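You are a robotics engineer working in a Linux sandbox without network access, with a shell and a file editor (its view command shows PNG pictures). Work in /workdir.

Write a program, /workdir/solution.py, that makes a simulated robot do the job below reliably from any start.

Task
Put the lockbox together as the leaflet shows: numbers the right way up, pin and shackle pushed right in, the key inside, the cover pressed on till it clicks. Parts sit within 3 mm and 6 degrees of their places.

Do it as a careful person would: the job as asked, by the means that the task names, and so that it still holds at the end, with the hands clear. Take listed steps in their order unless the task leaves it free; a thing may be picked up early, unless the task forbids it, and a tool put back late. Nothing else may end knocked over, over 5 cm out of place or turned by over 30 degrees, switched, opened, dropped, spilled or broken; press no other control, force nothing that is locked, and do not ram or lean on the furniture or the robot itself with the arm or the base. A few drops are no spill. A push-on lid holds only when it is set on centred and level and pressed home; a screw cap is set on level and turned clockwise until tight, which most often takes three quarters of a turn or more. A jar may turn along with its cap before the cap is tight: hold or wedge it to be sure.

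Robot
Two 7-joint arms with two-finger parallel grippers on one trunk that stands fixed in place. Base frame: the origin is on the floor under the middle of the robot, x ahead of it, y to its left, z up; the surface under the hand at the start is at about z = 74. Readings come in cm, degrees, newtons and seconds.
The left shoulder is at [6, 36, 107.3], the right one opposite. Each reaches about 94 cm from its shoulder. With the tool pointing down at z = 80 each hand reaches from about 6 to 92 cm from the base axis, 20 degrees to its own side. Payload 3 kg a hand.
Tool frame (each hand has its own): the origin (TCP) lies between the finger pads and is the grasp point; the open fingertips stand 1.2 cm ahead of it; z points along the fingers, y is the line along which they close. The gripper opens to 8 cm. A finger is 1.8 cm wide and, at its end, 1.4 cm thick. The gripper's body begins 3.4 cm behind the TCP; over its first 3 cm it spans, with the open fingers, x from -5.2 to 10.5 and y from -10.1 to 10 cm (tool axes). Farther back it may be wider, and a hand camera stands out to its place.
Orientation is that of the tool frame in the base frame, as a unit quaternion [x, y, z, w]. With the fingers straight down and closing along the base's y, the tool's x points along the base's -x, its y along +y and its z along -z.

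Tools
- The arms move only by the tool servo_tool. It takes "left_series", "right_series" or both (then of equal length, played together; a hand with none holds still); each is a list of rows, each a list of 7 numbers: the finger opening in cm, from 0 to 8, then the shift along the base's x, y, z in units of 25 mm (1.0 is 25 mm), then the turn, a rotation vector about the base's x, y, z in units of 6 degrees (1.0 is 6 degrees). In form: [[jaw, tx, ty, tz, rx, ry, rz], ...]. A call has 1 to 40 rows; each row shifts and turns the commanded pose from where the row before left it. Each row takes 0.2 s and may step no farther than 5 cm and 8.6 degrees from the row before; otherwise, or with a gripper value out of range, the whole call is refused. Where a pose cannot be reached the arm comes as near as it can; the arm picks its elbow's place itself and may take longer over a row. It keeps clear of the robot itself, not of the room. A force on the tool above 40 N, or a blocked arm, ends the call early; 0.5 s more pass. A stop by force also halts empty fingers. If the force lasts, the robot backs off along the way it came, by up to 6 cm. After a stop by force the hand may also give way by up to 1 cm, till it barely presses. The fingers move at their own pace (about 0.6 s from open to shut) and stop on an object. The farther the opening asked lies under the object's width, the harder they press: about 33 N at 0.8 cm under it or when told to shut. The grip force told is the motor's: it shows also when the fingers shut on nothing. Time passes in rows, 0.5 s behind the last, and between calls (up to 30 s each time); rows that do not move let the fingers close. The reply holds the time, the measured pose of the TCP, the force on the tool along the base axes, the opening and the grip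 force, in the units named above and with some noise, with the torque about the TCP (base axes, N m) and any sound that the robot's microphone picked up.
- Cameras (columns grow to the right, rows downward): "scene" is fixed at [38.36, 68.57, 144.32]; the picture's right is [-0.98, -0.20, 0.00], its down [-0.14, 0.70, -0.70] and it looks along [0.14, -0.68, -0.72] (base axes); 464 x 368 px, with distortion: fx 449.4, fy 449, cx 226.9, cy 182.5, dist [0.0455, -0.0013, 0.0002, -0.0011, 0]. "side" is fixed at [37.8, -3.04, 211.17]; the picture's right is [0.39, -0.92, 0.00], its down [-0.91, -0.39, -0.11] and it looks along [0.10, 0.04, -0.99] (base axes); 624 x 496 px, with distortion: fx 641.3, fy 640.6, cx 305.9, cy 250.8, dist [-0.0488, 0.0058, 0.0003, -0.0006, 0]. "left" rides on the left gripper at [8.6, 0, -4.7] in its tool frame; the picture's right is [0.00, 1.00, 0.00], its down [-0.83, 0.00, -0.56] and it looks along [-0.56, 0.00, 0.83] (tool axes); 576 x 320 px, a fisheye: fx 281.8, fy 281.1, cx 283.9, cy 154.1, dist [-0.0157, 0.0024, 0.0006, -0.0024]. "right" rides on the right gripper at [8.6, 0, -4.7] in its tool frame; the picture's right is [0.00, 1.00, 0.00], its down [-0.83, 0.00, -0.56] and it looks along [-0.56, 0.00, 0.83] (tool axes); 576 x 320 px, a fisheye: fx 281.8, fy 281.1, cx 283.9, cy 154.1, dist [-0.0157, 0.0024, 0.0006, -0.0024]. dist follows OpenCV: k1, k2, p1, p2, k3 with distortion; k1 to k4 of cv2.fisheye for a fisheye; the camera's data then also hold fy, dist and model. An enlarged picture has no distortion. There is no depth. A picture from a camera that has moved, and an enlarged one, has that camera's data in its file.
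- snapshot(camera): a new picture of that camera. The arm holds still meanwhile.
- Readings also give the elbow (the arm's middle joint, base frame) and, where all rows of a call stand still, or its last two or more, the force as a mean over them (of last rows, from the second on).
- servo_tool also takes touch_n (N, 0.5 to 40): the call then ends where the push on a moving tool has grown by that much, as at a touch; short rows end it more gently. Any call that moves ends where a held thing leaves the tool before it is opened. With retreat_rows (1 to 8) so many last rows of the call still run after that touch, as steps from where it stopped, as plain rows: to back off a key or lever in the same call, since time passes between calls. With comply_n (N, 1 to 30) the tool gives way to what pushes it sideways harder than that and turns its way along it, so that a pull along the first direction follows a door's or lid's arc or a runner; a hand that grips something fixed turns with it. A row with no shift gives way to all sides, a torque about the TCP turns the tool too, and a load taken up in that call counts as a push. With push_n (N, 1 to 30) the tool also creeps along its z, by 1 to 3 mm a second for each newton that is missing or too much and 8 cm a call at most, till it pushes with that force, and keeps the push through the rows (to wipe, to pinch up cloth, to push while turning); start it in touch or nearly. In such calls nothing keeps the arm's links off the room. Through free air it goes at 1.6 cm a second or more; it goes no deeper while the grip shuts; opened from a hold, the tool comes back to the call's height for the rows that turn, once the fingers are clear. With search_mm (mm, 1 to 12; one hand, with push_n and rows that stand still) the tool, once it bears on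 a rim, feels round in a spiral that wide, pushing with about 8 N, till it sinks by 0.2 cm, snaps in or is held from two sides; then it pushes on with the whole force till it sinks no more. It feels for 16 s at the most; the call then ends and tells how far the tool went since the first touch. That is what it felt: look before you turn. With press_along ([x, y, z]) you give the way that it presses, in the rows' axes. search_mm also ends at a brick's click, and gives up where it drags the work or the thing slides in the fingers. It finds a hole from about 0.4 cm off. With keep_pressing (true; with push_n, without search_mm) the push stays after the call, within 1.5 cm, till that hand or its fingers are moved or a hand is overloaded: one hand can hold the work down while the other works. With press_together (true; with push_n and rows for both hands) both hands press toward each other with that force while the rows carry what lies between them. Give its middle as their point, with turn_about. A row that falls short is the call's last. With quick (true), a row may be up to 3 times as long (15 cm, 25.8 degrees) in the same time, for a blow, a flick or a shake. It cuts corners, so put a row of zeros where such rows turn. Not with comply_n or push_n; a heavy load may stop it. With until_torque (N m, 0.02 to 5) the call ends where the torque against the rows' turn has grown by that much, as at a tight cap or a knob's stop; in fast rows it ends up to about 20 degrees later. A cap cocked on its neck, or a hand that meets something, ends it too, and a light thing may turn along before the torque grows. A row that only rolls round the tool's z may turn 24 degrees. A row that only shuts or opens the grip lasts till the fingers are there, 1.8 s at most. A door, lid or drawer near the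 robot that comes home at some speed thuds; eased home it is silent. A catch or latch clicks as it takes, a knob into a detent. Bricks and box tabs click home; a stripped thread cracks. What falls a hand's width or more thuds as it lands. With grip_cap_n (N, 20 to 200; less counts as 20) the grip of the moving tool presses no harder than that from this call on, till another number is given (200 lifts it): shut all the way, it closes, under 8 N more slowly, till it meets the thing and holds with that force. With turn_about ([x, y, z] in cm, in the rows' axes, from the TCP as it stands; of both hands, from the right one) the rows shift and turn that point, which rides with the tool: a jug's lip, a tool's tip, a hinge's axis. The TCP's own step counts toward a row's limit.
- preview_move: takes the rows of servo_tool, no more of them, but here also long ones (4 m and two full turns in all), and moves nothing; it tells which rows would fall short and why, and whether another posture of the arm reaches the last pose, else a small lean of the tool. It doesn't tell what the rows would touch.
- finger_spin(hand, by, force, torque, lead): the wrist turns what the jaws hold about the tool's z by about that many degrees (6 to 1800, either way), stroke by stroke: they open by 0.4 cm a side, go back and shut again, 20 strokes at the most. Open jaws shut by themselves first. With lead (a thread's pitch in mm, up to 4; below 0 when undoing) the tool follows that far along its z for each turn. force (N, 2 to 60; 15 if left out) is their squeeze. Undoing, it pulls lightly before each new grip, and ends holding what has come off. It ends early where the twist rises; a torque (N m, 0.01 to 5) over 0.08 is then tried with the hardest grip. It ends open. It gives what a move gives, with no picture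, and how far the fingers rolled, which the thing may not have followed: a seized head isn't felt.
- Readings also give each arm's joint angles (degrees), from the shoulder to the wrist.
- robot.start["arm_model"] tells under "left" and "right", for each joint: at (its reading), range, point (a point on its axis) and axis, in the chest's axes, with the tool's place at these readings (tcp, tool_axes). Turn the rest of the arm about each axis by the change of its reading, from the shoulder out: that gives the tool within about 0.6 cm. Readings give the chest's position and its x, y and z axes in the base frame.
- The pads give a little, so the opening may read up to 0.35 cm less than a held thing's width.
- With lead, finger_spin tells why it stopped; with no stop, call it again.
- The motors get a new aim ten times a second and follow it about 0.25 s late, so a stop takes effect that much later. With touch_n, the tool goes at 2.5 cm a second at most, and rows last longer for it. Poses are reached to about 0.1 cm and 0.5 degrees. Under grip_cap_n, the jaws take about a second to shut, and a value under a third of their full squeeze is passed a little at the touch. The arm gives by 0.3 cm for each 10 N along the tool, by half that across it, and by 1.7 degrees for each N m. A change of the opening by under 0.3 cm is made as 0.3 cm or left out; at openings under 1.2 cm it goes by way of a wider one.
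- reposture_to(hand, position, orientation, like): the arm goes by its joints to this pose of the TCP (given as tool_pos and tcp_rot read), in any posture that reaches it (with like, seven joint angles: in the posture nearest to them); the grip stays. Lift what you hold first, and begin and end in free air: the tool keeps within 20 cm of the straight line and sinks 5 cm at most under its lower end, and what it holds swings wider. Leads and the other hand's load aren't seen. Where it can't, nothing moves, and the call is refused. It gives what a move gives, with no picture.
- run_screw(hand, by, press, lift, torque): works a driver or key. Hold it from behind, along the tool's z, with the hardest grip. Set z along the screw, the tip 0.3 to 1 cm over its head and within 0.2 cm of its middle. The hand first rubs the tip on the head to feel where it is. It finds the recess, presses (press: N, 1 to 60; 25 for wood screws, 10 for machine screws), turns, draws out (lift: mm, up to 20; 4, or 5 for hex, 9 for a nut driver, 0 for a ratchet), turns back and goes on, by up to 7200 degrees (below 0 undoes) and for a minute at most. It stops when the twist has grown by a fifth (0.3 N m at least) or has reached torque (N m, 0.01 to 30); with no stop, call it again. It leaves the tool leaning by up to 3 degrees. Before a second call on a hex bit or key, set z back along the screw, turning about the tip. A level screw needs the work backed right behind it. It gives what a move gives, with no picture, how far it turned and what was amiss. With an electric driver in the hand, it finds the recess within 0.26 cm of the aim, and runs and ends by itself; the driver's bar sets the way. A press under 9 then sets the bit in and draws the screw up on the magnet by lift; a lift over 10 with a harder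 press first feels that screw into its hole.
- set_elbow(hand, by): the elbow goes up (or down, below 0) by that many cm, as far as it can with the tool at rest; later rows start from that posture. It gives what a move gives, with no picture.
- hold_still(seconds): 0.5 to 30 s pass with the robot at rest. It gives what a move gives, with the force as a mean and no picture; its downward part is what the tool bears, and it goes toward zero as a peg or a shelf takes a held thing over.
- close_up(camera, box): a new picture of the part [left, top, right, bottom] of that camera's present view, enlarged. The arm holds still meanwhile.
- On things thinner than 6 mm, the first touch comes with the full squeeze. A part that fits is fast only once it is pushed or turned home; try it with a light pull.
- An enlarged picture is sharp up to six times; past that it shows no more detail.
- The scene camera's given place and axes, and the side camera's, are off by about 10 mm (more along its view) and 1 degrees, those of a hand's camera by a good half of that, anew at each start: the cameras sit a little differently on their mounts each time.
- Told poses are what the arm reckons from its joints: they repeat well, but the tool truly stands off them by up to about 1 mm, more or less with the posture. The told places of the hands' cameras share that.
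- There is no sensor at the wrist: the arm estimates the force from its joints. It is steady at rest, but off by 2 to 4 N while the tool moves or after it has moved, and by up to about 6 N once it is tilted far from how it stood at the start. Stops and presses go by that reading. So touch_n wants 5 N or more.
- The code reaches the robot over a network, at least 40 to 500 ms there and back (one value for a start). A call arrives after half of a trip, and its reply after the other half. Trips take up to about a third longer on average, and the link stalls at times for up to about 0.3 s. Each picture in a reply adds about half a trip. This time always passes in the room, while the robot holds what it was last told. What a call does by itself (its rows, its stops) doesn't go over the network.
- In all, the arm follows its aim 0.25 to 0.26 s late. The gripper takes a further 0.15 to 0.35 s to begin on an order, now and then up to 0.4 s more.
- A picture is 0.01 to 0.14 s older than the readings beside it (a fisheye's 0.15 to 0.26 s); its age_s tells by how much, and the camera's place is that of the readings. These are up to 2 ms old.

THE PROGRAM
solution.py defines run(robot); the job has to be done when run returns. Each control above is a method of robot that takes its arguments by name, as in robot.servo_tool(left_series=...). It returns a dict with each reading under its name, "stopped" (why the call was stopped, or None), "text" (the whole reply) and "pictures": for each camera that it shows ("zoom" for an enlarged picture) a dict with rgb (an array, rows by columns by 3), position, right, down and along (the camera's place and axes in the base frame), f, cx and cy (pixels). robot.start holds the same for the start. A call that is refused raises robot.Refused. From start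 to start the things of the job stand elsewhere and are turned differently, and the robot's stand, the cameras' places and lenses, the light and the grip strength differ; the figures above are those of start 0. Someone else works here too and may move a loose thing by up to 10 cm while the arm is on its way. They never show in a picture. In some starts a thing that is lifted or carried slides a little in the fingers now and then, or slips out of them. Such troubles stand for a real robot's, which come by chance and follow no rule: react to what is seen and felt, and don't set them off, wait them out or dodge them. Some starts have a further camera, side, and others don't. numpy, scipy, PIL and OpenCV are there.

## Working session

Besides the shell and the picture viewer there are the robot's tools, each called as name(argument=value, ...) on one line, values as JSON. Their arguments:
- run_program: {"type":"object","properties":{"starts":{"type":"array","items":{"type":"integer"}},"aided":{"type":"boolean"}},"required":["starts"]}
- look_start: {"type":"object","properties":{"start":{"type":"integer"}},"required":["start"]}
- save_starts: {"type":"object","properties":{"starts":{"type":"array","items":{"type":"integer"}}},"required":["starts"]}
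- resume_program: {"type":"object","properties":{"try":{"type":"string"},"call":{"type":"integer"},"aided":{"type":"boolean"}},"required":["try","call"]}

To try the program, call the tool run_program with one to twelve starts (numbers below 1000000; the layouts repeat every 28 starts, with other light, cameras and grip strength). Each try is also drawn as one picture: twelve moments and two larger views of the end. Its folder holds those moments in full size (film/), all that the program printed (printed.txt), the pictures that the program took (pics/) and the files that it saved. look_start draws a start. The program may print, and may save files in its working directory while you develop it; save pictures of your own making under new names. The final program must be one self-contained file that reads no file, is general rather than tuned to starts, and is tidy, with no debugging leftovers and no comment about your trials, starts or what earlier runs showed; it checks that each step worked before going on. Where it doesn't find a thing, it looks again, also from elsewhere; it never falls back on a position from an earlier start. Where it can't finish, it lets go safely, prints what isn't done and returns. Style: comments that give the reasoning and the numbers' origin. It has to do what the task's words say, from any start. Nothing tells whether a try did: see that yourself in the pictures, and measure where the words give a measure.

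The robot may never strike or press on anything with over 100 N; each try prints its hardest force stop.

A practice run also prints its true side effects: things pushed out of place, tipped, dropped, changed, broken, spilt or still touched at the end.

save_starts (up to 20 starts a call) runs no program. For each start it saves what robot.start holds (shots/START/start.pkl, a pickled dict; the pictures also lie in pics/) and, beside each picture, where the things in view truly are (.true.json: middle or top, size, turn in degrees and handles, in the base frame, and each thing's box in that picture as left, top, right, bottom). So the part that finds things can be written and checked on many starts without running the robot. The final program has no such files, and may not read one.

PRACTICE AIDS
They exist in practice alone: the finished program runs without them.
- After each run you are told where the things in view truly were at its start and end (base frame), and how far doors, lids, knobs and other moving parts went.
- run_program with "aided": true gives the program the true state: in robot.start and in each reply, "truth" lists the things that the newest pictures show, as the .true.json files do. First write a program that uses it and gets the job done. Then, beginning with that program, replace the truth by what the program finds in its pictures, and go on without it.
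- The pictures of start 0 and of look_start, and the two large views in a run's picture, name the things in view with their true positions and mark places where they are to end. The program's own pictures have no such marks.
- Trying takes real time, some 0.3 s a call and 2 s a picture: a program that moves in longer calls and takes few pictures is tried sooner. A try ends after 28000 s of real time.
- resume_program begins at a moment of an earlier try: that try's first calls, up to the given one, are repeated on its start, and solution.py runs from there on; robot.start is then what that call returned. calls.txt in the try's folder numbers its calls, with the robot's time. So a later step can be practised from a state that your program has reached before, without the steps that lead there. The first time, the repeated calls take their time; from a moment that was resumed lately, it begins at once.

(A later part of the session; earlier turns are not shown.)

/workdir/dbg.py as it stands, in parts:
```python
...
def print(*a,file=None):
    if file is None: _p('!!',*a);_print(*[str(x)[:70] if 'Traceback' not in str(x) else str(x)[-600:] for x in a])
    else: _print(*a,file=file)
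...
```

View /workdir/v/final12.png

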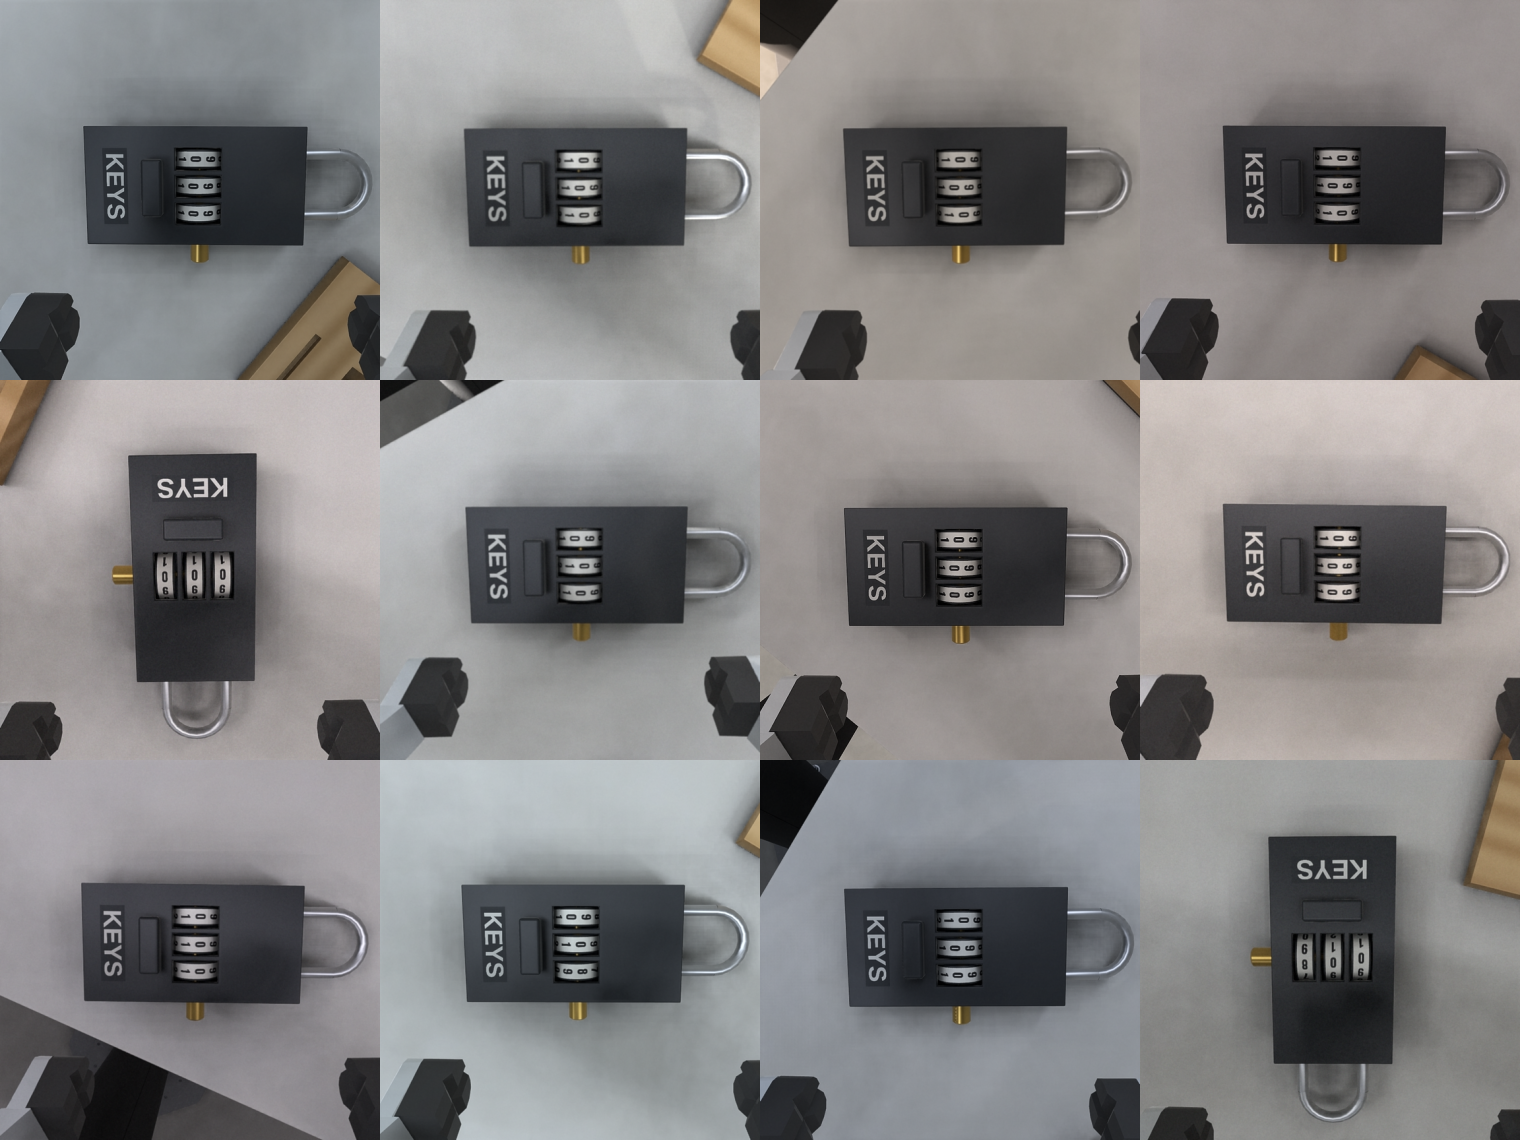

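run_program(starts=[298,299,300,301,302,303])

```text
start 298: the program ran to its end; ended at 700 s after 409 calls; force stops 0; side effects: none; picture: runs/092_start298/film.png
truly, at the start (base frame, cm): lockbox case middle [72.9, 0.3, 75.9], turned 79.0 degrees; number wheel middle [51.4, 4.9, 75.5], turned 132.0 degrees; number wheel middle [74.4, -21.5, 75.5], turned -106.0 degrees; number wheel middle [53.3, -1.4, 75.5], turned 142.0 degrees; axle pin middle [66.1, -33.2, 74.5], turned 98.0 degrees; steel shackle middle [78.5, -13.3, 76.2], turned -91.0 degrees; door key middle [58.1, 6.9, 74.5], turned -11.0 degrees; lockbox cover middle [75.9, 20.0, 76.0], turned -47.0 degrees; cover rest block middle [73.9, 28.9, 75.2], turned -117.0 degrees; wheel holder middle [66.0, -15.0, 74.8], turned -90.0 degrees
truly, at the end (base frame, cm): lockbox case middle [43.6, -2.3, 75.9], turned 18.0 degrees; number wheel middle [41.8, -2.7, 76.9], turned 18.0 degrees; number wheel middle [45.2, -1.6, 76.8], turned 18.0 degrees; number wheel middle [43.5, -2.1, 76.8], turned 18.0 degrees; axle pin middle [44.3, -1.8, 76.9], turned 18.0 degrees; steel shackle middle [40.9, 5.7, 76.0], turned 18.0 degrees; door key middle [45.2, -7.2, 76.5], turned 18.0 degrees; lockbox cover middle [43.6, -2.3, 77.9], turned 18.0 degrees
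the lockbox is together

start 299: the program ran to its end; ended at 846 s after 546 calls; force stops 0; side effects: none; picture: runs/092_start299/film.png
truly, at the start (base frame, cm): lockbox case middle [55.5, -1.7, 75.9], turned 96.0 degrees; number wheel middle [73.1, -0.3, 75.5], turned -71.0 degrees; number wheel middle [80.3, -3.5, 75.5], turned -86.0 degrees; number wheel middle [51.8, -11.7, 75.5], turned -168.0 degrees; axle pin middle [45.7, -18.9, 74.5], turned -64.0 degrees; steel shackle middle [74.2, -19.4, 76.2], turned -61.0 degrees; door key middle [45.3, 14.6, 74.5], turned -125.0 degrees; lockbox cover middle [63.0, 22.9, 76.5], turned -127.0 degrees; cover rest block middle [67.3, 19.2, 75.2], turned -105.0 degrees; wheel holder middle [61.0, -20.0, 74.8], turned -90.0 degrees; shackle block middle [73.1, -20.1, 74.9], turned -61.0 degrees; leaflet middle [96.1, 0.7, 87.3], turned -83.0 degrees
truly, at the end (base frame, cm): lockbox case middle [55.7, -1.8, 75.9], turned 96.0 degrees; number wheel middle [55.5, -1.9, 76.8], turned 96.0 degrees; number wheel middle [55.3, -0.1, 76.8], turned 96.0 degrees; number wheel middle [55.7, -3.6, 76.8], turned 96.0 degrees; axle pin middle [55.4, -1.0, 76.9], turned 96.0 degrees; steel shackle middle [47.3, -2.7, 76.0], turned 96.0 degrees; door key middle [60.7, -1.1, 76.5], turned 97.0 degrees; lockbox cover middle [55.7, -1.8, 77.9], turned 96.0 degrees
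the shackle has slid far in the fingers; looking again
the lockbox is together

start 300: the program ran to its end; ended at 609 s after 444 calls; force stops 0; side effects: none; picture: runs/092_start300/film.png
truly, at the start (base frame, cm): lockbox case middle [72.8, 4.9, 75.9], turned -166.0 degrees; number wheel middle [48.3, -1.4, 75.5], turned 132.0 degrees; number wheel middle [56.2, 9.6, 75.5], turned -30.0 degrees; number wheel middle [52.5, -25.2, 75.5], turned 61.0 degrees; axle pin middle [67.5, -24.3, 74.5], turned -157.0 degrees; steel shackle middle [74.7, -10.5, 76.2], turned -90.0 degrees; door key middle [58.3, 19.9, 74.5], turned -37.0 degrees; lockbox cover middle [62.4, 33.1, 76.2], turned 45.0 degrees; wheel holder middle [61.0, -10.0, 74.8], turned -90.0 degrees; cover rest block middle [56.0, 36.0, 75.2], turned -56.0 degrees; shackle block middle [73.4, -10.5, 74.9], turned -90.0 degrees
truly, at the end (base frame, cm): lockbox case middle [39.5, 1.6, 75.9], turned -35.0 degrees; number wheel middle [38.2, 2.8, 76.9], turned -35.0 degrees; number wheel middle [41.1, 0.8, 76.8], turned -35.0 degrees; number wheel middle [39.6, 1.8, 76.8], turned -35.0 degrees; axle pin middle [40.4, 1.3, 76.9], turned -35.0 degrees; steel shackle middle [44.4, 8.6, 76.0], turned -35.0 degrees; door key middle [36.6, -2.7, 76.5], turned -35.0 degrees; lockbox cover middle [39.5, 1.6, 77.9], turned -35.0 degrees; cover rest block middle [56.0, 36.0, 75.2], turned -56.0 degrees
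the case isn't where it was seen; looking again
the lockbox is together

start 301: the program ran to its end; ended at 1014 s after 580 calls; force stops 0; side effects: none; picture: runs/092_start301/film.png
truly, at the start (base frame, cm): lockbox case middle [60.6, -7.0, 75.9], turned 103.0 degrees; number wheel middle [76.3, 7.0, 75.5], turned -135.0 degrees; number wheel middle [74.0, -3.6, 75.5], turned -120.0 degrees; number wheel middle [50.2, -21.9, 75.5], turned 152.0 degrees; axle pin middle [64.4, -32.8, 75.5], turned -86.0 degrees; steel shackle middle [83.4, -14.7, 76.2], turned -57.0 degrees; door key middle [66.4, 5.1, 74.5], turned -31.0 degrees; lockbox cover middle [75.5, 29.2, 75.2], turned 85.0 degrees; wheel holder middle [66.9, -28.5, 74.8], turned -86.0 degrees; cover rest block middle [72.0, 19.0, 75.2], turned -90.0 degrees; shackle block middle [82.3, -15.5, 74.9], turned -57.0 degrees
truly, at the end (base frame, cm): lockbox case middle [60.8, -7.1, 75.9], turned 104.0 degrees; number wheel middle [60.2, -5.4, 76.8], turned 104.0 degrees; number wheel middle [60.6, -7.2, 76.8], turned 104.0 degrees; number wheel middle [61.0, -8.9, 76.9], turned 104.0 degrees; axle pin middle [60.4, -6.3, 76.9], turned 104.0 degrees; steel shackle middle [52.6, -9.1, 76.0], turned 104.0 degrees; door key middle [65.7, -5.8, 76.5], turned 104.0 degrees; lockbox cover middle [60.8, -7.1, 77.9], turned 104.0 degrees
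the right hand has lost what it held; looking again
the key isn't where it was seen; looking again
the lockbox is together

start 302: the program ran to its end; ended at 1149 s after 866 calls; force stops 2, the hardest at 40 N; side effects: none; picture: runs/092_start302/film.png
truly, at the start (base frame, cm): lockbox case middle [74.8, 15.0, 75.9], turned 15.0 degrees; number wheel middle [59.3, -27.4, 75.5], turned -116.0 degrees; number wheel middle [48.6, -3.0, 75.5], turned 136.0 degrees; number wheel middle [49.9, -15.5, 75.5], turned -145.0 degrees; axle pin middle [78.6, -21.5, 74.5], turned 40.0 degrees; steel shackle middle [75.9, -3.9, 76.2], turned -121.0 degrees; door key middle [62.0, 9.8, 74.5], turned -47.0 degrees; lockbox cover middle [62.0, 37.3, 76.5], turned -9.0 degrees; wheel holder middle [61.0, -10.0, 74.8], turned -90.0 degrees; shackle block middle [74.8, -3.2, 74.9], turned -121.0 degrees; cover rest block middle [58.7, 30.8, 75.2], turned -73.0 degrees
truly, at the end (base frame, cm): lockbox case middle [41.6, 1.8, 75.9], turned -51.0 degrees; number wheel middle [41.7, 1.9, 76.8], turned -51.0 degrees; number wheel middle [40.6, 3.3, 76.9], turned -51.0 degrees; number wheel middle [42.9, 0.5, 76.9], turned -51.0 degrees; axle pin middle [42.3, 1.2, 76.9], turned -51.0 degrees; steel shackle middle [48.1, 7.1, 76.0], turned -51.0 degrees; door key middle [37.7, -1.5, 76.5], turned -51.0 degrees; lockbox cover middle [41.6, 1.8, 77.9], turned -51.0 degrees; cover rest block middle [58.7, 30.8, 75.2], turned -73.0 degrees
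the left hand has lost what it held; looking again
the right hand has lost what it held; looking again
the right hand has lost what it held; looking again
the right hand has lost what it held; looking again
the right hand has lost what it held; looking again
the lockbox is together

start 303: the program ran to its end; ended at 718 s after 491 calls; force stops 0; side effects: none; picture: runs/092_start303/film.png
truly, at the start (base frame, cm): lockbox case middle [65.1, 14.2, 75.9], turned -102.0 degrees; number wheel middle [40.4, 8.1, 75.5], turned -80.0 degrees; number wheel middle [51.6, 17.8, 75.5], turned -99.0 degrees; number wheel middle [45.2, -13.5, 75.5], turned -128.0 degrees; axle pin middle [63.8, -20.2, 74.5], turned 16.0 degrees; steel shackle middle [76.4, -6.7, 76.2], turned -60.0 degrees; door key middle [41.3, 27.7, 74.5], turned -176.0 degrees; lockbox cover middle [65.0, 37.3, 76.5], turned 46.0 degrees; cover rest block middle [63.1, 41.4, 75.2], turned -56.0 degrees; wheel holder middle [56.0, -5.0, 74.8], turned -90.0 degrees; leaflet middle [86.7, 23.4, 87.3], turned -90.0 degrees; shackle block middle [75.3, -7.3, 74.9], turned -60.0 degrees
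truly, at the end (base frame, cm): lockbox case middle [40.4, -2.2, 75.9], turned 93.0 degrees; number wheel middle [40.1, -0.4, 76.8], turned 93.0 degrees; number wheel middle [40.3, -4.0, 76.8], turned 93.0 degrees; number wheel middle [40.2, -2.2, 76.8], turned 93.0 degrees; axle pin middle [40.2, -1.3, 76.9], turned 93.0 degrees; steel shackle middle [32.0, -2.6, 76.0], turned 93.0 degrees; door key middle [45.5, -2.0, 76.5], turned 93.0 degrees; lockbox cover middle [40.4, -2.2, 77.9], turned 93.0 degrees; cover rest block middle [63.1, 41.4, 75.2], turned -56.0 degrees
the fingers were stopped on their way to the case; looking again
the lockbox is together
```

```bash
cd /workdir; md5sum solution.py v/final_090.py; wc -l solution.py; ls -t | head -20
```

```text
6ab3afcd2e4dbba50952935492e35638  solution.py
6ab3afcd2e4dbba50952935492e35638  v/final_090.py
2283 solution.py
runs
chk.py
v
__pycache__
solution.py
mem.py
dbg.py
t92.out
shots
resume.py
x2.py
stress6.py
t99.py
t98.py
stress5.py
t97.py
t96.py
t95.py
t94.py
t93.py
```

run_program(starts=[304,305,306,307,308])

```text
start 304: the program ran to its end; ended at 816 s after 510 calls; force stops 0; side effects: none; picture: runs/093_start304/film.png
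truly, at the start (base frame, cm): lockbox case middle [54.8, 1.9, 75.9], turned 129.0 degrees; number wheel middle [74.5, 8.5, 75.5], turned -174.0 degrees; number wheel middle [47.7, -25.3, 75.5], turned -91.0 degrees; number wheel middle [78.9, -27.2, 75.5], turned 169.0 degrees; axle pin middle [72.2, -39.9, 74.5], turned 166.0 degrees; steel shackle middle [79.3, -18.1, 76.2], turned -116.0 degrees; door key middle [77.0, -3.0, 74.5], turned -48.0 degrees; lockbox cover middle [80.1, 20.2, 76.2], turned -160.0 degrees; cover rest block middle [75.6, 15.2, 75.2], turned -78.0 degrees; wheel holder middle [66.0, -25.0, 74.8], turned -90.0 degrees
truly, at the end (base frame, cm): lockbox case middle [55.3, 2.0, 75.9], turned 129.0 degrees; number wheel middle [54.0, 3.3, 76.8], turned 129.0 degrees; number wheel middle [56.3, 0.5, 76.8], turned 129.0 degrees; number wheel middle [55.2, 1.9, 76.8], turned 129.0 degrees; axle pin middle [54.6, 2.6, 76.9], turned 129.0 degrees; steel shackle middle [48.8, -3.3, 76.0], turned 129.0 degrees; door key middle [59.5, 5.2, 76.5], turned 128.0 degrees; lockbox cover middle [55.3, 2.0, 77.9], turned 129.0 degrees
the lockbox is together

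start 305: the program ran to its end; ended at 697 s after 407 calls; force stops 0; side effects: none; picture: runs/093_start305/film.png
truly, at the start (base frame, cm): lockbox case middle [74.8, -2.7, 75.9], turned -111.0 degrees; number wheel middle [46.9, -17.9, 75.5], turned -161.0 degrees; number wheel middle [66.8, -15.4, 75.5], turned -90.0 degrees; number wheel middle [52.1, -27.1, 75.5], turned -35.0 degrees; axle pin middle [60.1, -30.8, 75.5], turned -80.0 degrees; steel shackle middle [75.7, -25.1, 76.2], turned -73.0 degrees; door key middle [61.5, 10.5, 74.5], turned -167.0 degrees; lockbox cover middle [69.1, 25.1, 76.6], turned 3.0 degrees; wheel holder middle [62.1, -26.2, 74.8], turned -80.0 degrees; cover rest block middle [68.9, 21.0, 75.2], turned -85.0 degrees; shackle block middle [74.4, -25.5, 74.9], turned -73.0 degrees
truly, at the end (base frame, cm): lockbox case middle [42.9, 0.7, 75.9], turned -51.0 degrees; number wheel middle [43.1, 0.8, 76.9], turned -51.0 degrees; number wheel middle [44.2, -0.6, 76.9], turned -51.0 degrees; number wheel middle [41.9, 2.2, 76.9], turned -51.0 degrees; axle pin middle [43.6, 0.1, 76.9], turned -51.0 degrees; steel shackle middle [49.5, 6.0, 76.0], turned -51.0 degrees; door key middle [38.8, -2.4, 76.5], turned -51.0 degrees; lockbox cover middle [42.9, 0.7, 77.9], turned -51.0 degrees
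the lockbox is together

start 306: the program ran to its end; ended at 670 s after 387 calls; force stops 0; side effects: none; picture: runs/093_start306/film.png
truly, at the start (base frame, cm): lockbox case middle [72.6, 3.6, 75.9], turned -14.0 degrees; number wheel middle [72.6, 22.4, 75.5], turned -151.0 degrees; number wheel middle [60.3, 2.6, 75.5], turned -104.0 degrees; number wheel middle [59.4, 10.7, 75.5], turned -74.0 degrees; axle pin middle [44.9, -15.4, 74.5], turned 161.0 degrees; steel shackle middle [72.7, -14.1, 76.2], turned -95.0 degrees; door key middle [51.0, 26.8, 74.5], turned 62.0 degrees; lockbox cover middle [64.6, 33.5, 76.5], turned 166.0 degrees; cover rest block middle [65.3, 30.8, 75.2], turned -91.0 degrees; wheel holder middle [61.0, -15.0, 74.8], turned -90.0 degrees; shackle block middle [71.4, -14.0, 74.9], turned -95.0 degrees; leaflet middle [93.6, -0.8, 87.3], turned -98.0 degrees
truly, at the end (base frame, cm): lockbox case middle [44.0, 0.3, 75.9], turned -149.0 degrees; number wheel middle [42.6, -0.8, 76.8], turned -149.0 degrees; number wheel middle [44.1, 0.2, 76.8], turned -149.0 degrees; number wheel middle [45.7, 1.1, 76.9], turned -149.0 degrees; axle pin middle [43.4, -0.3, 76.9], turned -148.0 degrees; steel shackle middle [48.4, -6.9, 76.0], turned -149.0 degrees; door key middle [41.3, 4.7, 76.5], turned -149.0 degrees; lockbox cover middle [44.0, 0.3, 77.9], turned -148.0 degrees
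the lockbox is together

start 307: the program ran to its end; ended at 604 s after 438 calls; force stops 0; side effects: none; picture: runs/093_start307/film.png
truly, at the start (base frame, cm): lockbox case middle [70.7, 11.5, 75.9], turned 116.0 degrees; number wheel middle [49.2, -10.1, 75.5], turned 169.0 degrees; number wheel middle [71.2, -22.4, 75.5], turned -50.0 degrees; number wheel middle [49.0, -17.7, 75.5], turned -60.0 degrees; axle pin middle [61.6, -26.7, 74.5], turned 157.0 degrees; steel shackle middle [73.0, -4.0, 76.2], turned -100.0 degrees; door key middle [56.5, 17.3, 74.5], turned -18.0 degrees; lockbox cover middle [74.2, 38.6, 76.0], turned 96.0 degrees; wheel holder middle [61.0, -15.0, 74.8], turned -90.0 degrees; shackle block middle [71.7, -3.8, 74.9], turned -100.0 degrees; cover rest block middle [74.9, 30.6, 75.2], turned -120.0 degrees; leaflet middle [95.3, 16.1, 87.3], turned -94.0 degrees
truly, at the end (base frame, cm): lockbox case middle [43.7, 0.0, 75.9], turned -94.0 degrees; number wheel middle [44.1, 1.8, 76.8], turned -94.0 degrees; number wheel middle [43.8, -1.8, 76.9], turned -94.0 degrees; number wheel middle [43.9, 0.0, 76.8], turned -95.0 degrees; axle pin middle [43.9, -0.9, 76.9], turned -94.0 degrees; steel shackle middle [52.1, -0.7, 76.0], turned -95.0 degrees; door key middle [38.7, 0.4, 76.5], turned -95.0 degrees; lockbox cover middle [43.7, 0.0, 77.9], turned -94.0 degrees
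the lockbox is together

start 308: the program ran to its end; ended at 1069 s after 627 calls; force stops 0; side effects: none; picture: runs/093_start308/film.png
truly, at the start (base frame, cm): lockbox case middle [60.7, 0.2, 75.9], turned 89.0 degrees; number wheel middle [49.8, -18.0, 75.5], turned -166.0 degrees; number wheel middle [44.5, -7.4, 75.5], turned -142.0 degrees; number wheel middle [57.9, 15.0, 75.5], turned -71.0 degrees; axle pin middle [59.7, -18.5, 75.5], turned -91.0 degrees; steel shackle middle [76.9, -18.9, 76.2], turned -68.0 degrees; door key middle [45.2, 4.3, 74.5], turned 174.0 degrees; lockbox cover middle [53.1, 33.0, 76.2], turned -178.0 degrees; cover rest block middle [54.1, 27.2, 75.2], turned -91.0 degrees; wheel holder middle [62.6, -14.4, 74.8], turned -91.0 degrees; leaflet middle [85.3, 12.0, 87.3], turned -89.0 degrees; shackle block middle [75.6, -19.4, 74.9], turned -68.0 degrees
truly, at the end (base frame, cm): lockbox case middle [35.8, -8.5, 75.9], turned 14.0 degrees; number wheel middle [37.5, -7.9, 76.8], turned 14.0 degrees; number wheel middle [35.7, -8.3, 76.8], turned 14.0 degrees; number wheel middle [34.0, -8.7, 76.9], turned 14.0 degrees; axle pin middle [36.6, -8.0, 76.9], turned 14.0 degrees; steel shackle middle [33.8, -0.3, 76.0], turned 14.0 degrees; door key middle [36.9, -13.6, 76.5], turned 15.0 degrees; lockbox cover middle [35.8, -8.5, 77.9], turned 14.0 degrees; cover rest block middle [54.1, 27.2, 75.2], turned -91.0 degrees
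the right hand has lost what it held; looking again
the right hand has lost what it held; looking again
the lockbox is together
```

```bash
cd /workdir; cat chk.py | head -60; ls runs/093_start304 runs/093_start304/film | head -40
```

```text
import numpy as np,sys
# start: case, wheels x3, pin, shackle, key, cover as (x,y,yaw), copied from the true end poses
R={286:[(43.6,-.3,-53),(43.7,-.2,-53),(42.6,1.2,-53),(44.8,-1.6,-53),(44.3,-.9,-53),(50.3,4.8,-53),(39.4,-3.3,-54),(43.6,-.3,-53)],
287:[(43.9,.4,-151),(45.6,1.1,-151),(42.4,-.6,-151),(44,.2,-151),(43.2,-.2,-151),(47.9,-7,-151),(41.4,4.8,-152),(43.9,.4,-151)],
288:[(43.7,-.2,-48),(43.8,0,-48),(45,-1.4,-48),(42.6,1.3,-48),(44.5,-.7,-48),(50,5.4,-48),(39.9,-3.6,-48),(43.7,-.2,-48)],
289:[(43.6,.2,-59),(42.9,1.9,-59),(44.7,-1.2,-59),(43.8,.3,-59),(44.2,-.5,-59),(50.9,4.5,-59),(39.3,-2.3,-60),(43.6,.2,-59)],
290:[(44.3,2.1,110),(44.7,.3,110),(43.5,3.7,110),(44.1,2,110),(43.8,2.8,110),(36.3,-.8,110),(49.1,3.8,110),(44.3,2.1,110)],
291:[(37.6,1.8,-27),(37.6,1.9,-27),(39.2,1.1,-27),(36,2.8,-27),(38.5,1.6,-26),(41.4,9.3,-27),(35.4,-2.7,-26),(37.6,1.8,-27)],
292:[(44,.2,-138),(44.1,.1,-138),(42.8,-1.1,-138),(45.5,1.3,-138),(43.5,-.5,-138),(49.7,-6,-138),(40.6,4,-137),(44,.2,-138)],
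293:[(36.1,1.9,1),(34.4,2,1),(37.9,2.1,1),(36.1,2.1,1),(37,2.1,1),(35.9,10.3,1),(36.2,-3.2,1),(36.1,1.9,1)],
294:[(43.9,.6,-156),(42.4,-.3,-156),(45.6,1.2,-156),(44,.4,-156),(43.2,.1,-156),(47.4,-7.1,-156),(41.7,5.2,-156),(43.9,.6,-156)],
295:[(44,-6.1,-151),(42.6,-7.2,-151),(44.1,-6.3,-151),(45.7,-5.4,-151),(43.3,-6.8,-150),(48.2,-13.5,-151),(41.6,-1.6,-150),(44,-6.1,-151)],
296:[(43.1,-.4,-56),(43.2,-.3,-56),(44.2,-1.7,-56),(42.2,1.2,-56),(43.8,-1,-56),(50.1,4.3,-56),(38.9,-3.2,-56),(43.1,-.4,-56)],
297:[(44.3,.1,104),(43.7,1.7,104),(44.1,0,104),(44.5,-1.7,104),(43.8,.9,104),(36.1,-1.9,104),(49.2,1.3,104),(44.3,.1,104)]}
H=np.array([(-1.8,.2),(0,.2),(1.8,.2),(.85,.2),(0,8.42),(0,-5.1),(0,0)])
for s,r in R.items():
    r=np.array(r,float);a=np.radians(r[0,2]);p=(r[1:,:2]-r[0,:2])@np.array([[np.cos(a),-np.sin(a)],[np.sin(a),np.cos(a)]])
    p[:3]=p[:3][p[:3,0].argsort()];print(s,'mm off',(10*np.linalg.norm(p-H,axis=1)).round(1),'deg',abs(r[1:,2]-r[0,2]).max())
runs/093_start304:
calls.txt
film
film.png
pics
printed.txt
solution.py

runs/093_start304/film:
00_0s.png
01_25s.png
02_60s.png
03_91s.png
04_139s.png
05_205s.png
06_254s.png
07_358s.png
08_446s.png
09_551s.png
10_754s.png
11_816s.png
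```

View /workdir/runs/093_start308/film.png

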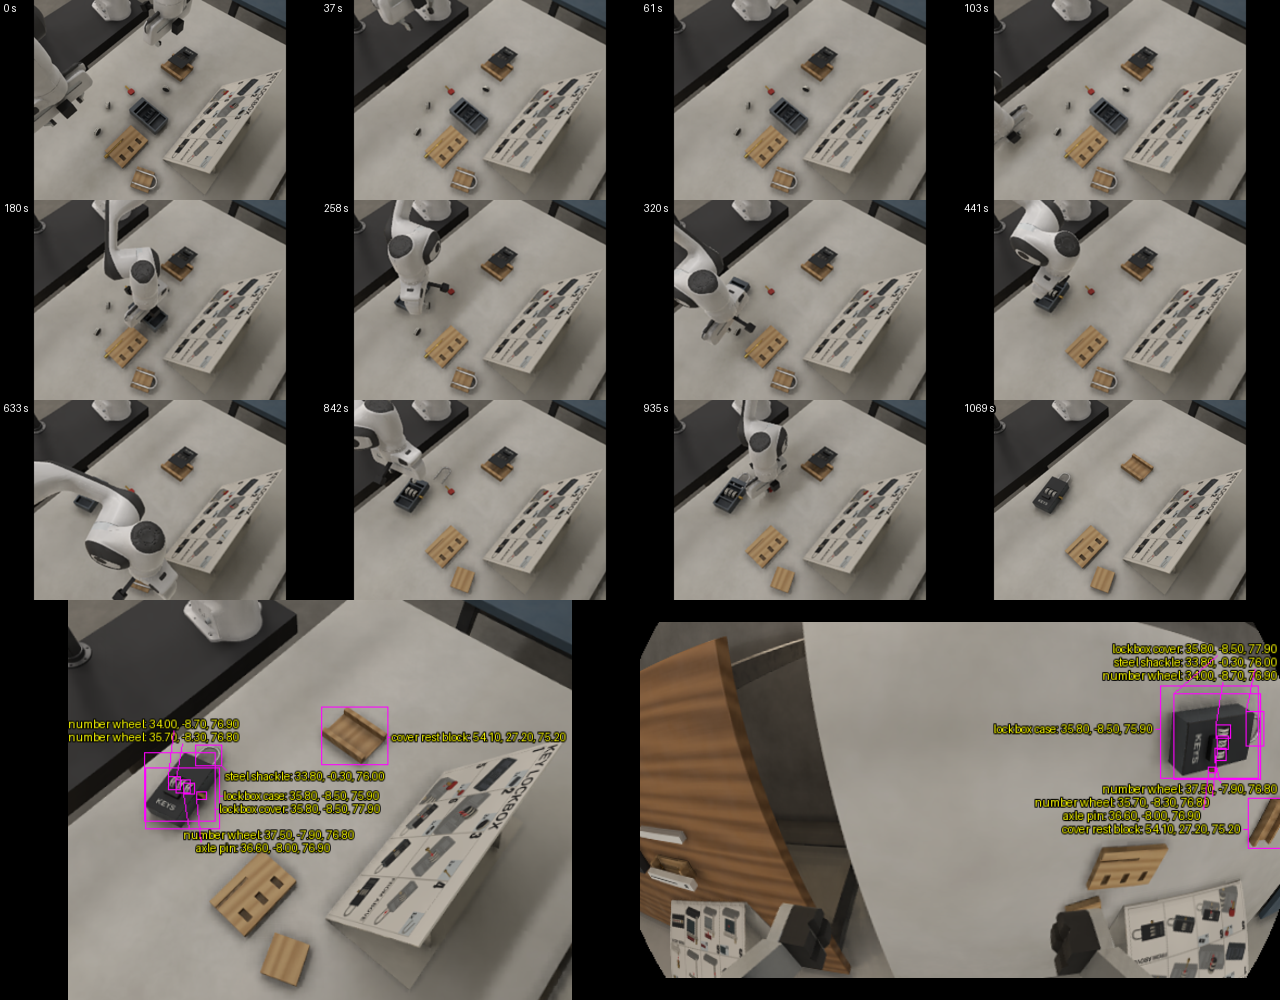

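run_program(starts=[309,310,311,312,313])

```text
start 309: the program ran to its end; ended at 803 s after 568 calls; force stops 0; side effects: none; picture: runs/094_start309/film.png
truly, at the start (base frame, cm): lockbox case middle [69.4, 14.2, 75.9], turned 99.0 degrees; number wheel middle [68.0, 2.6, 75.5], turned -168.0 degrees; number wheel middle [62.6, 4.3, 75.5], turned -151.0 degrees; number wheel middle [71.3, -17.5, 75.5], turned 58.0 degrees; axle pin middle [40.6, -11.6, 74.5], turned 48.0 degrees; steel shackle middle [76.7, -5.0, 76.2], turned -77.0 degrees; door key middle [55.1, 24.1, 74.5], turned -18.0 degrees; lockbox cover middle [52.2, 30.1, 75.6], turned 22.0 degrees; wheel holder middle [61.0, -15.0, 74.8], turned -90.0 degrees; cover rest block middle [67.0, 29.0, 75.2], turned -90.0 degrees; shackle block middle [75.5, -5.3, 74.9], turned -77.0 degrees
truly, at the end (base frame, cm): lockbox case middle [44.3, 0.1, 75.9], turned 99.0 degrees; number wheel middle [43.8, 1.8, 76.9], turned 99.0 degrees; number wheel middle [44.4, -1.8, 76.8], turned 99.0 degrees; number wheel middle [44.1, 0.0, 76.8], turned 99.0 degrees; axle pin middle [44.0, 0.9, 76.9], turned 98.0 degrees; steel shackle middle [36.0, -1.2, 76.0], turned 99.0 degrees; door key middle [49.4, 0.8, 76.5], turned 98.0 degrees; lockbox cover middle [44.3, 0.1, 77.9], turned 99.0 degrees
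the lockbox is together

start 310: the program ran to its end; ended at 767 s after 452 calls; force stops 0; side effects: none; picture: runs/094_start310/film.png
truly, at the start (base frame, cm): lockbox case middle [64.4, 7.2, 75.9], turned -59.0 degrees; number wheel middle [37.1, 3.4, 75.5], turned -150.0 degrees; number wheel middle [50.9, 9.8, 75.5], turned -157.0 degrees; number wheel middle [41.7, -15.0, 75.5], turned 178.0 degrees; axle pin middle [54.8, -28.9, 74.5], turned 93.0 degrees; steel shackle middle [70.5, -12.2, 76.2], turned -99.0 degrees; door key middle [50.3, 16.5, 74.5], turned 67.0 degrees; lockbox cover middle [63.4, 20.9, 75.2], turned 79.0 degrees; cover rest block middle [62.0, 34.0, 75.2], turned -90.0 degrees; shackle block middle [69.2, -12.0, 74.9], turned -99.0 degrees; wheel holder middle [56.0, -10.0, 74.8], turned -90.0 degrees; leaflet middle [88.7, 14.2, 87.3], turned -93.0 degrees
truly, at the end (base frame, cm): lockbox case middle [35.8, -7.9, 75.9], turned -59.0 degrees; number wheel middle [35.1, -6.3, 76.8], turned -59.0 degrees; number wheel middle [36.9, -9.3, 76.8], turned -59.0 degrees; number wheel middle [36.0, -7.8, 76.8], turned -59.0 degrees; axle pin middle [36.5, -8.6, 76.9], turned -59.0 degrees; steel shackle middle [43.1, -3.7, 76.0], turned -59.0 degrees; door key middle [31.5, -10.6, 76.5], turned -59.0 degrees; lockbox cover middle [35.8, -7.9, 77.9], turned -59.0 degrees; cover rest block middle [62.0, 34.0, 75.2], turned -90.0 degrees
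the lockbox is together

start 311: the program ran to its end; ended at 630 s after 436 calls; force stops 1, the hardest at 40 N; side effects: none; picture: runs/094_start311/film.png
truly, at the start (base frame, cm): lockbox case middle [78.0, 6.8, 75.9], turned -64.0 degrees; number wheel middle [72.5, 17.1, 75.5], turned 87.0 degrees; number wheel middle [70.8, -25.5, 75.5], turned 99.0 degrees; number wheel middle [53.8, -7.1, 75.5], turned -175.0 degrees; axle pin middle [47.1, -20.7, 74.5], turned 31.0 degrees; steel shackle middle [82.3, -12.4, 76.2], turned -117.0 degrees; door key middle [53.6, 1.4, 74.5], turned -147.0 degrees; lockbox cover middle [69.7, 28.2, 76.4], turned -1.0 degrees; wheel holder middle [66.0, -15.0, 74.8], turned -90.0 degrees; cover rest block middle [74.7, 32.7, 75.2], turned -67.0 degrees; shackle block middle [81.1, -11.8, 74.9], turned -117.0 degrees
truly, at the end (base frame, cm): lockbox case middle [41.8, 0.4, 75.9], turned -154.0 degrees; number wheel middle [40.3, -0.6, 76.8], turned -154.0 degrees; number wheel middle [42.0, 0.2, 76.8], turned -154.0 degrees; number wheel middle [43.5, 1.0, 76.9], turned -154.0 degrees; axle pin middle [41.2, -0.2, 76.9], turned -154.0 degrees; steel shackle middle [45.5, -7.2, 76.0], turned -154.0 degrees; door key middle [39.7, 5.0, 76.5], turned -154.0 degrees; lockbox cover middle [41.8, 0.4, 77.9], turned -154.0 degrees
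the lockbox is together

start 312: the program ran to its end; ended at 1000 s after 606 calls; force stops 0; side effects: none; picture: runs/094_start312/film.png
truly, at the start (base frame, cm): lockbox case middle [40.5, -6.0, 75.9], turned 37.0 degrees; number wheel middle [64.5, 6.1, 75.5], turned -132.0 degrees; number wheel middle [43.6, -21.0, 75.5], turned -7.0 degrees; number wheel middle [53.6, -27.7, 75.5], turned 116.0 degrees; axle pin middle [52.9, -16.3, 75.5], turned -82.0 degrees; steel shackle middle [70.7, -8.3, 76.2], turned -91.0 degrees; door key middle [45.3, 14.4, 74.5], turned -152.0 degrees; lockbox cover middle [63.2, 24.6, 76.5], turned 8.0 degrees; wheel holder middle [55.2, -11.8, 74.8], turned -82.0 degrees; cover rest block middle [67.7, 26.8, 75.2], turned -96.0 degrees; leaflet middle [89.1, 2.1, 87.3], turned -87.0 degrees; shackle block middle [69.3, -8.3, 74.9], turned -91.0 degrees
truly, at the end (base frame, cm): lockbox case middle [40.3, -6.4, 75.9], turned 37.0 degrees; number wheel middle [41.6, -5.2, 76.8], turned 37.0 degrees; number wheel middle [40.2, -6.3, 76.8], turned 37.0 degrees; number wheel middle [38.8, -7.3, 76.9], turned 37.0 degrees; axle pin middle [40.9, -5.7, 76.9], turned 37.0 degrees; steel shackle middle [35.2, 0.3, 76.0], turned 37.0 degrees; door key middle [43.3, -10.5, 76.5], turned 37.0 degrees; lockbox cover middle [40.3, -6.4, 77.9], turned 37.0 degrees
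the left hand has lost what it held; looking again
the left hand has lost what it held; looking again
the lockbox is together

start 313: the program ran to its end; ended at 774 s after 528 calls; force stops 0; side effects: none; picture: runs/094_start313/film.png
truly, at the start (base frame, cm): lockbox case middle [63.2, 16.8, 75.9], turned 180.0 degrees; number wheel middle [61.5, -28.3, 75.5], turned -144.0 degrees; number wheel middle [78.0, -9.3, 75.5], turned 82.0 degrees; number wheel middle [62.1, 5.2, 75.5], turned 179.0 degrees; axle pin middle [52.2, -30.5, 74.5], turned -78.0 degrees; steel shackle middle [88.1, -23.4, 76.2], turned -75.0 degrees; door key middle [76.3, 11.7, 74.5], turned 48.0 degrees; lockbox cover middle [76.6, 26.3, 76.5], turned -86.0 degrees; wheel holder middle [71.0, -20.0, 74.8], turned -90.0 degrees; cover rest block middle [76.6, 26.3, 75.2], turned -86.0 degrees
truly, at the end (base frame, cm): lockbox case middle [44.1, 0.4, 75.9], turned -166.0 degrees; number wheel middle [45.9, 0.7, 76.8], turned -166.0 degrees; number wheel middle [42.4, -0.2, 76.8], turned -166.0 degrees; number wheel middle [44.2, 0.2, 76.9], turned -166.0 degrees; axle pin middle [43.3, 0.0, 76.9], turned -166.0 degrees; steel shackle middle [46.1, -7.8, 76.0], turned -166.0 degrees; door key middle [43.0, 5.4, 76.5], turned -165.0 degrees; lockbox cover middle [44.1, 0.4, 77.9], turned -166.0 degrees
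the right hand has lost what it held; looking again
the lockbox is together
```

```bash
cd /workdir; cat > chk2.py <<'E'
import numpy as np
R={304:[(55.3,2.0,129),(54.0,3.3,129),(56.3,.5,129),(55.2,1.9,129),(54.6,2.6,129),(48.8,-3.3,129),(59.5,5.2,128),(55.3,2.0,129)],
305:[(42.9,.7,-51),(43.1,.8,-51),(44.2,-.6,-51),(41.9,2.2,-51),(43.6,.1,-51),(49.5,6.0,-51),(38.8,-2.4,-51),(42.9,.7,-51)],
306:[(44.0,.3,-149),(42.6,-.8,-149),(44.1,.2,-149),(45.7,1.1,-149),(43.4,-.3,-148),(48.4,-6.9,-149),(41.3,4.7,-149),(44.0,.3,-148)],
307:[(43.7,0,-94),(44.1,1.8,-94),(43.8,-1.8,-94),(43.9,0,-95),(43.9,-.9,-94),(52.1,-.7,-95),(38.7,.4,-95),(43.7,0,-94)],
308:[(35.8,-8.5,14),(37.5,-7.9,14),(35.7,-8.3,14),(34.0,-8.7,14),(36.6,-8.0,14),(33.8,-.3,14),(36.9,-13.6,15),(35.8,-8.5,14)],
309:[(44.3,.1,99),(43.8,1.8,99),(44.4,-1.8,99),(44.1,0,99),(44.0,.9,98),(36.0,-1.2,99),(49.4,.8,98),(44.3,.1,99)],
310:[(35.8,-7.9,-59),(35.1,-6.3,-59),(36.9,-9.3,-59),(36.0,-7.8,-59),(36.5,-8.6,-59),(43.1,-3.7,-59),(31.5,-10.6,-59),(35.8,-7.9,-59)],
311:[(41.8,.4,-154),(40.3,-.6,-154),(42.0,.2,-154),(43.5,1.0,-154),(41.2,-.2,-154),(45.5,-7.2,-154),(39.7,5.0,-154),(41.8,.4,-154)],
312:[(40.3,-6.4,37),(41.6,-5.2,37),(40.2,-6.3,37),(38.8,-7.3,37),(40.9,-5.7,37),(35.2,.3,37),(43.3,-10.5,37),(40.3,-6.4,37)],
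313:[(44.1,.4,-166),(45.9,.7,-166),(42.4,-.2,-166),(44.2,.2,-166),(43.3,0,-166),(46.1,-7.8,-166),(43.0,5.4,-165),(44.1,.4,-166)]}
H=np.array([(-1.8,.2),(0,.2),(1.8,.2),(.85,.2),(0,8.42),(0,-5.1),(0,0)])
for s,r in R.items():
    r=np.array(r,float);a=np.radians(r[0,2]);p=(r[1:,:2]-r[0,:2])@np.array([[np.cos(a),-np.sin(a)],[np.sin(a),np.cos(a)]])
    p[:3]=p[:3][p[:3,0].argsort()];print(s,'mm off',(10*np.linalg.norm(p-H,axis=1)).round(1),'deg',abs(r[1:,2]-r[0,2]).max())
E
python3 chk2.py; echo; grep -n -i -E "force|stop" runs/094_start311/calls.txt | cut -c1-220 | head -30; echo; tail -12 runs/094_start311/calls.txt | cut -c1-200; ls runs/094_start311/pics | tail -8; md5sum runs/094_start311/solution.py solution.py
```

```text
304 mm off [0.3 0.6 0.3 0.7 0.4 2.4 0. ] deg 1.0
305 mm off [0.3 0.5 0.3 0.7 0.6 1.8 0. ] deg 0.0
306 mm off [0.7 0.7 0.4 0.3 0.7 0.8 0. ] deg 1.0
307 mm off [0.8 0.1 0.3 0.7 1.1 1.  0. ] deg 1.0
308 mm off [0.4 0.5 0.3 1.  0.5 2.  0. ] deg 1.0
309 mm off [0.9 0.7 0.5 0.3 0.2 1.2 0. ] deg 1.0
310 mm off [0.7 0.3 0.4 1.2 1.6 1.  0. ] deg 0.0
311 mm off [0.1 1.1 0.4 0.9 0.3 1.4 0. ] deg 0.0
312 mm off [0.6 0.6 0.5 0.5 0.4 0.7 0. ] deg 0.0
313 mm off [0.6 0.5 0.3 0.2 0.5 1.4 0. ] deg 1.0


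425 615.0 s servo_tool
426 615.9 s servo_tool
427 616.9 s servo_tool
428 616.9 s preview_move
429 619.5 s servo_tool
430 620.4 s servo_tool
431 621.4 s servo_tool
432 621.4 s close_up
433 622.0 s preview_move
434 627.8 s servo_tool
435 628.7 s servo_tool
436 629.7 s servo_tool
445_zoom.json
445_zoom.png
457_zoom.json
457_zoom.png
458_zoom.json
458_zoom.png
475_zoom.json
475_zoom.png
6ab3afcd2e4dbba50952935492e35638  runs/094_start311/solution.py
6ab3afcd2e4dbba50952935492e35638  solution.py
```

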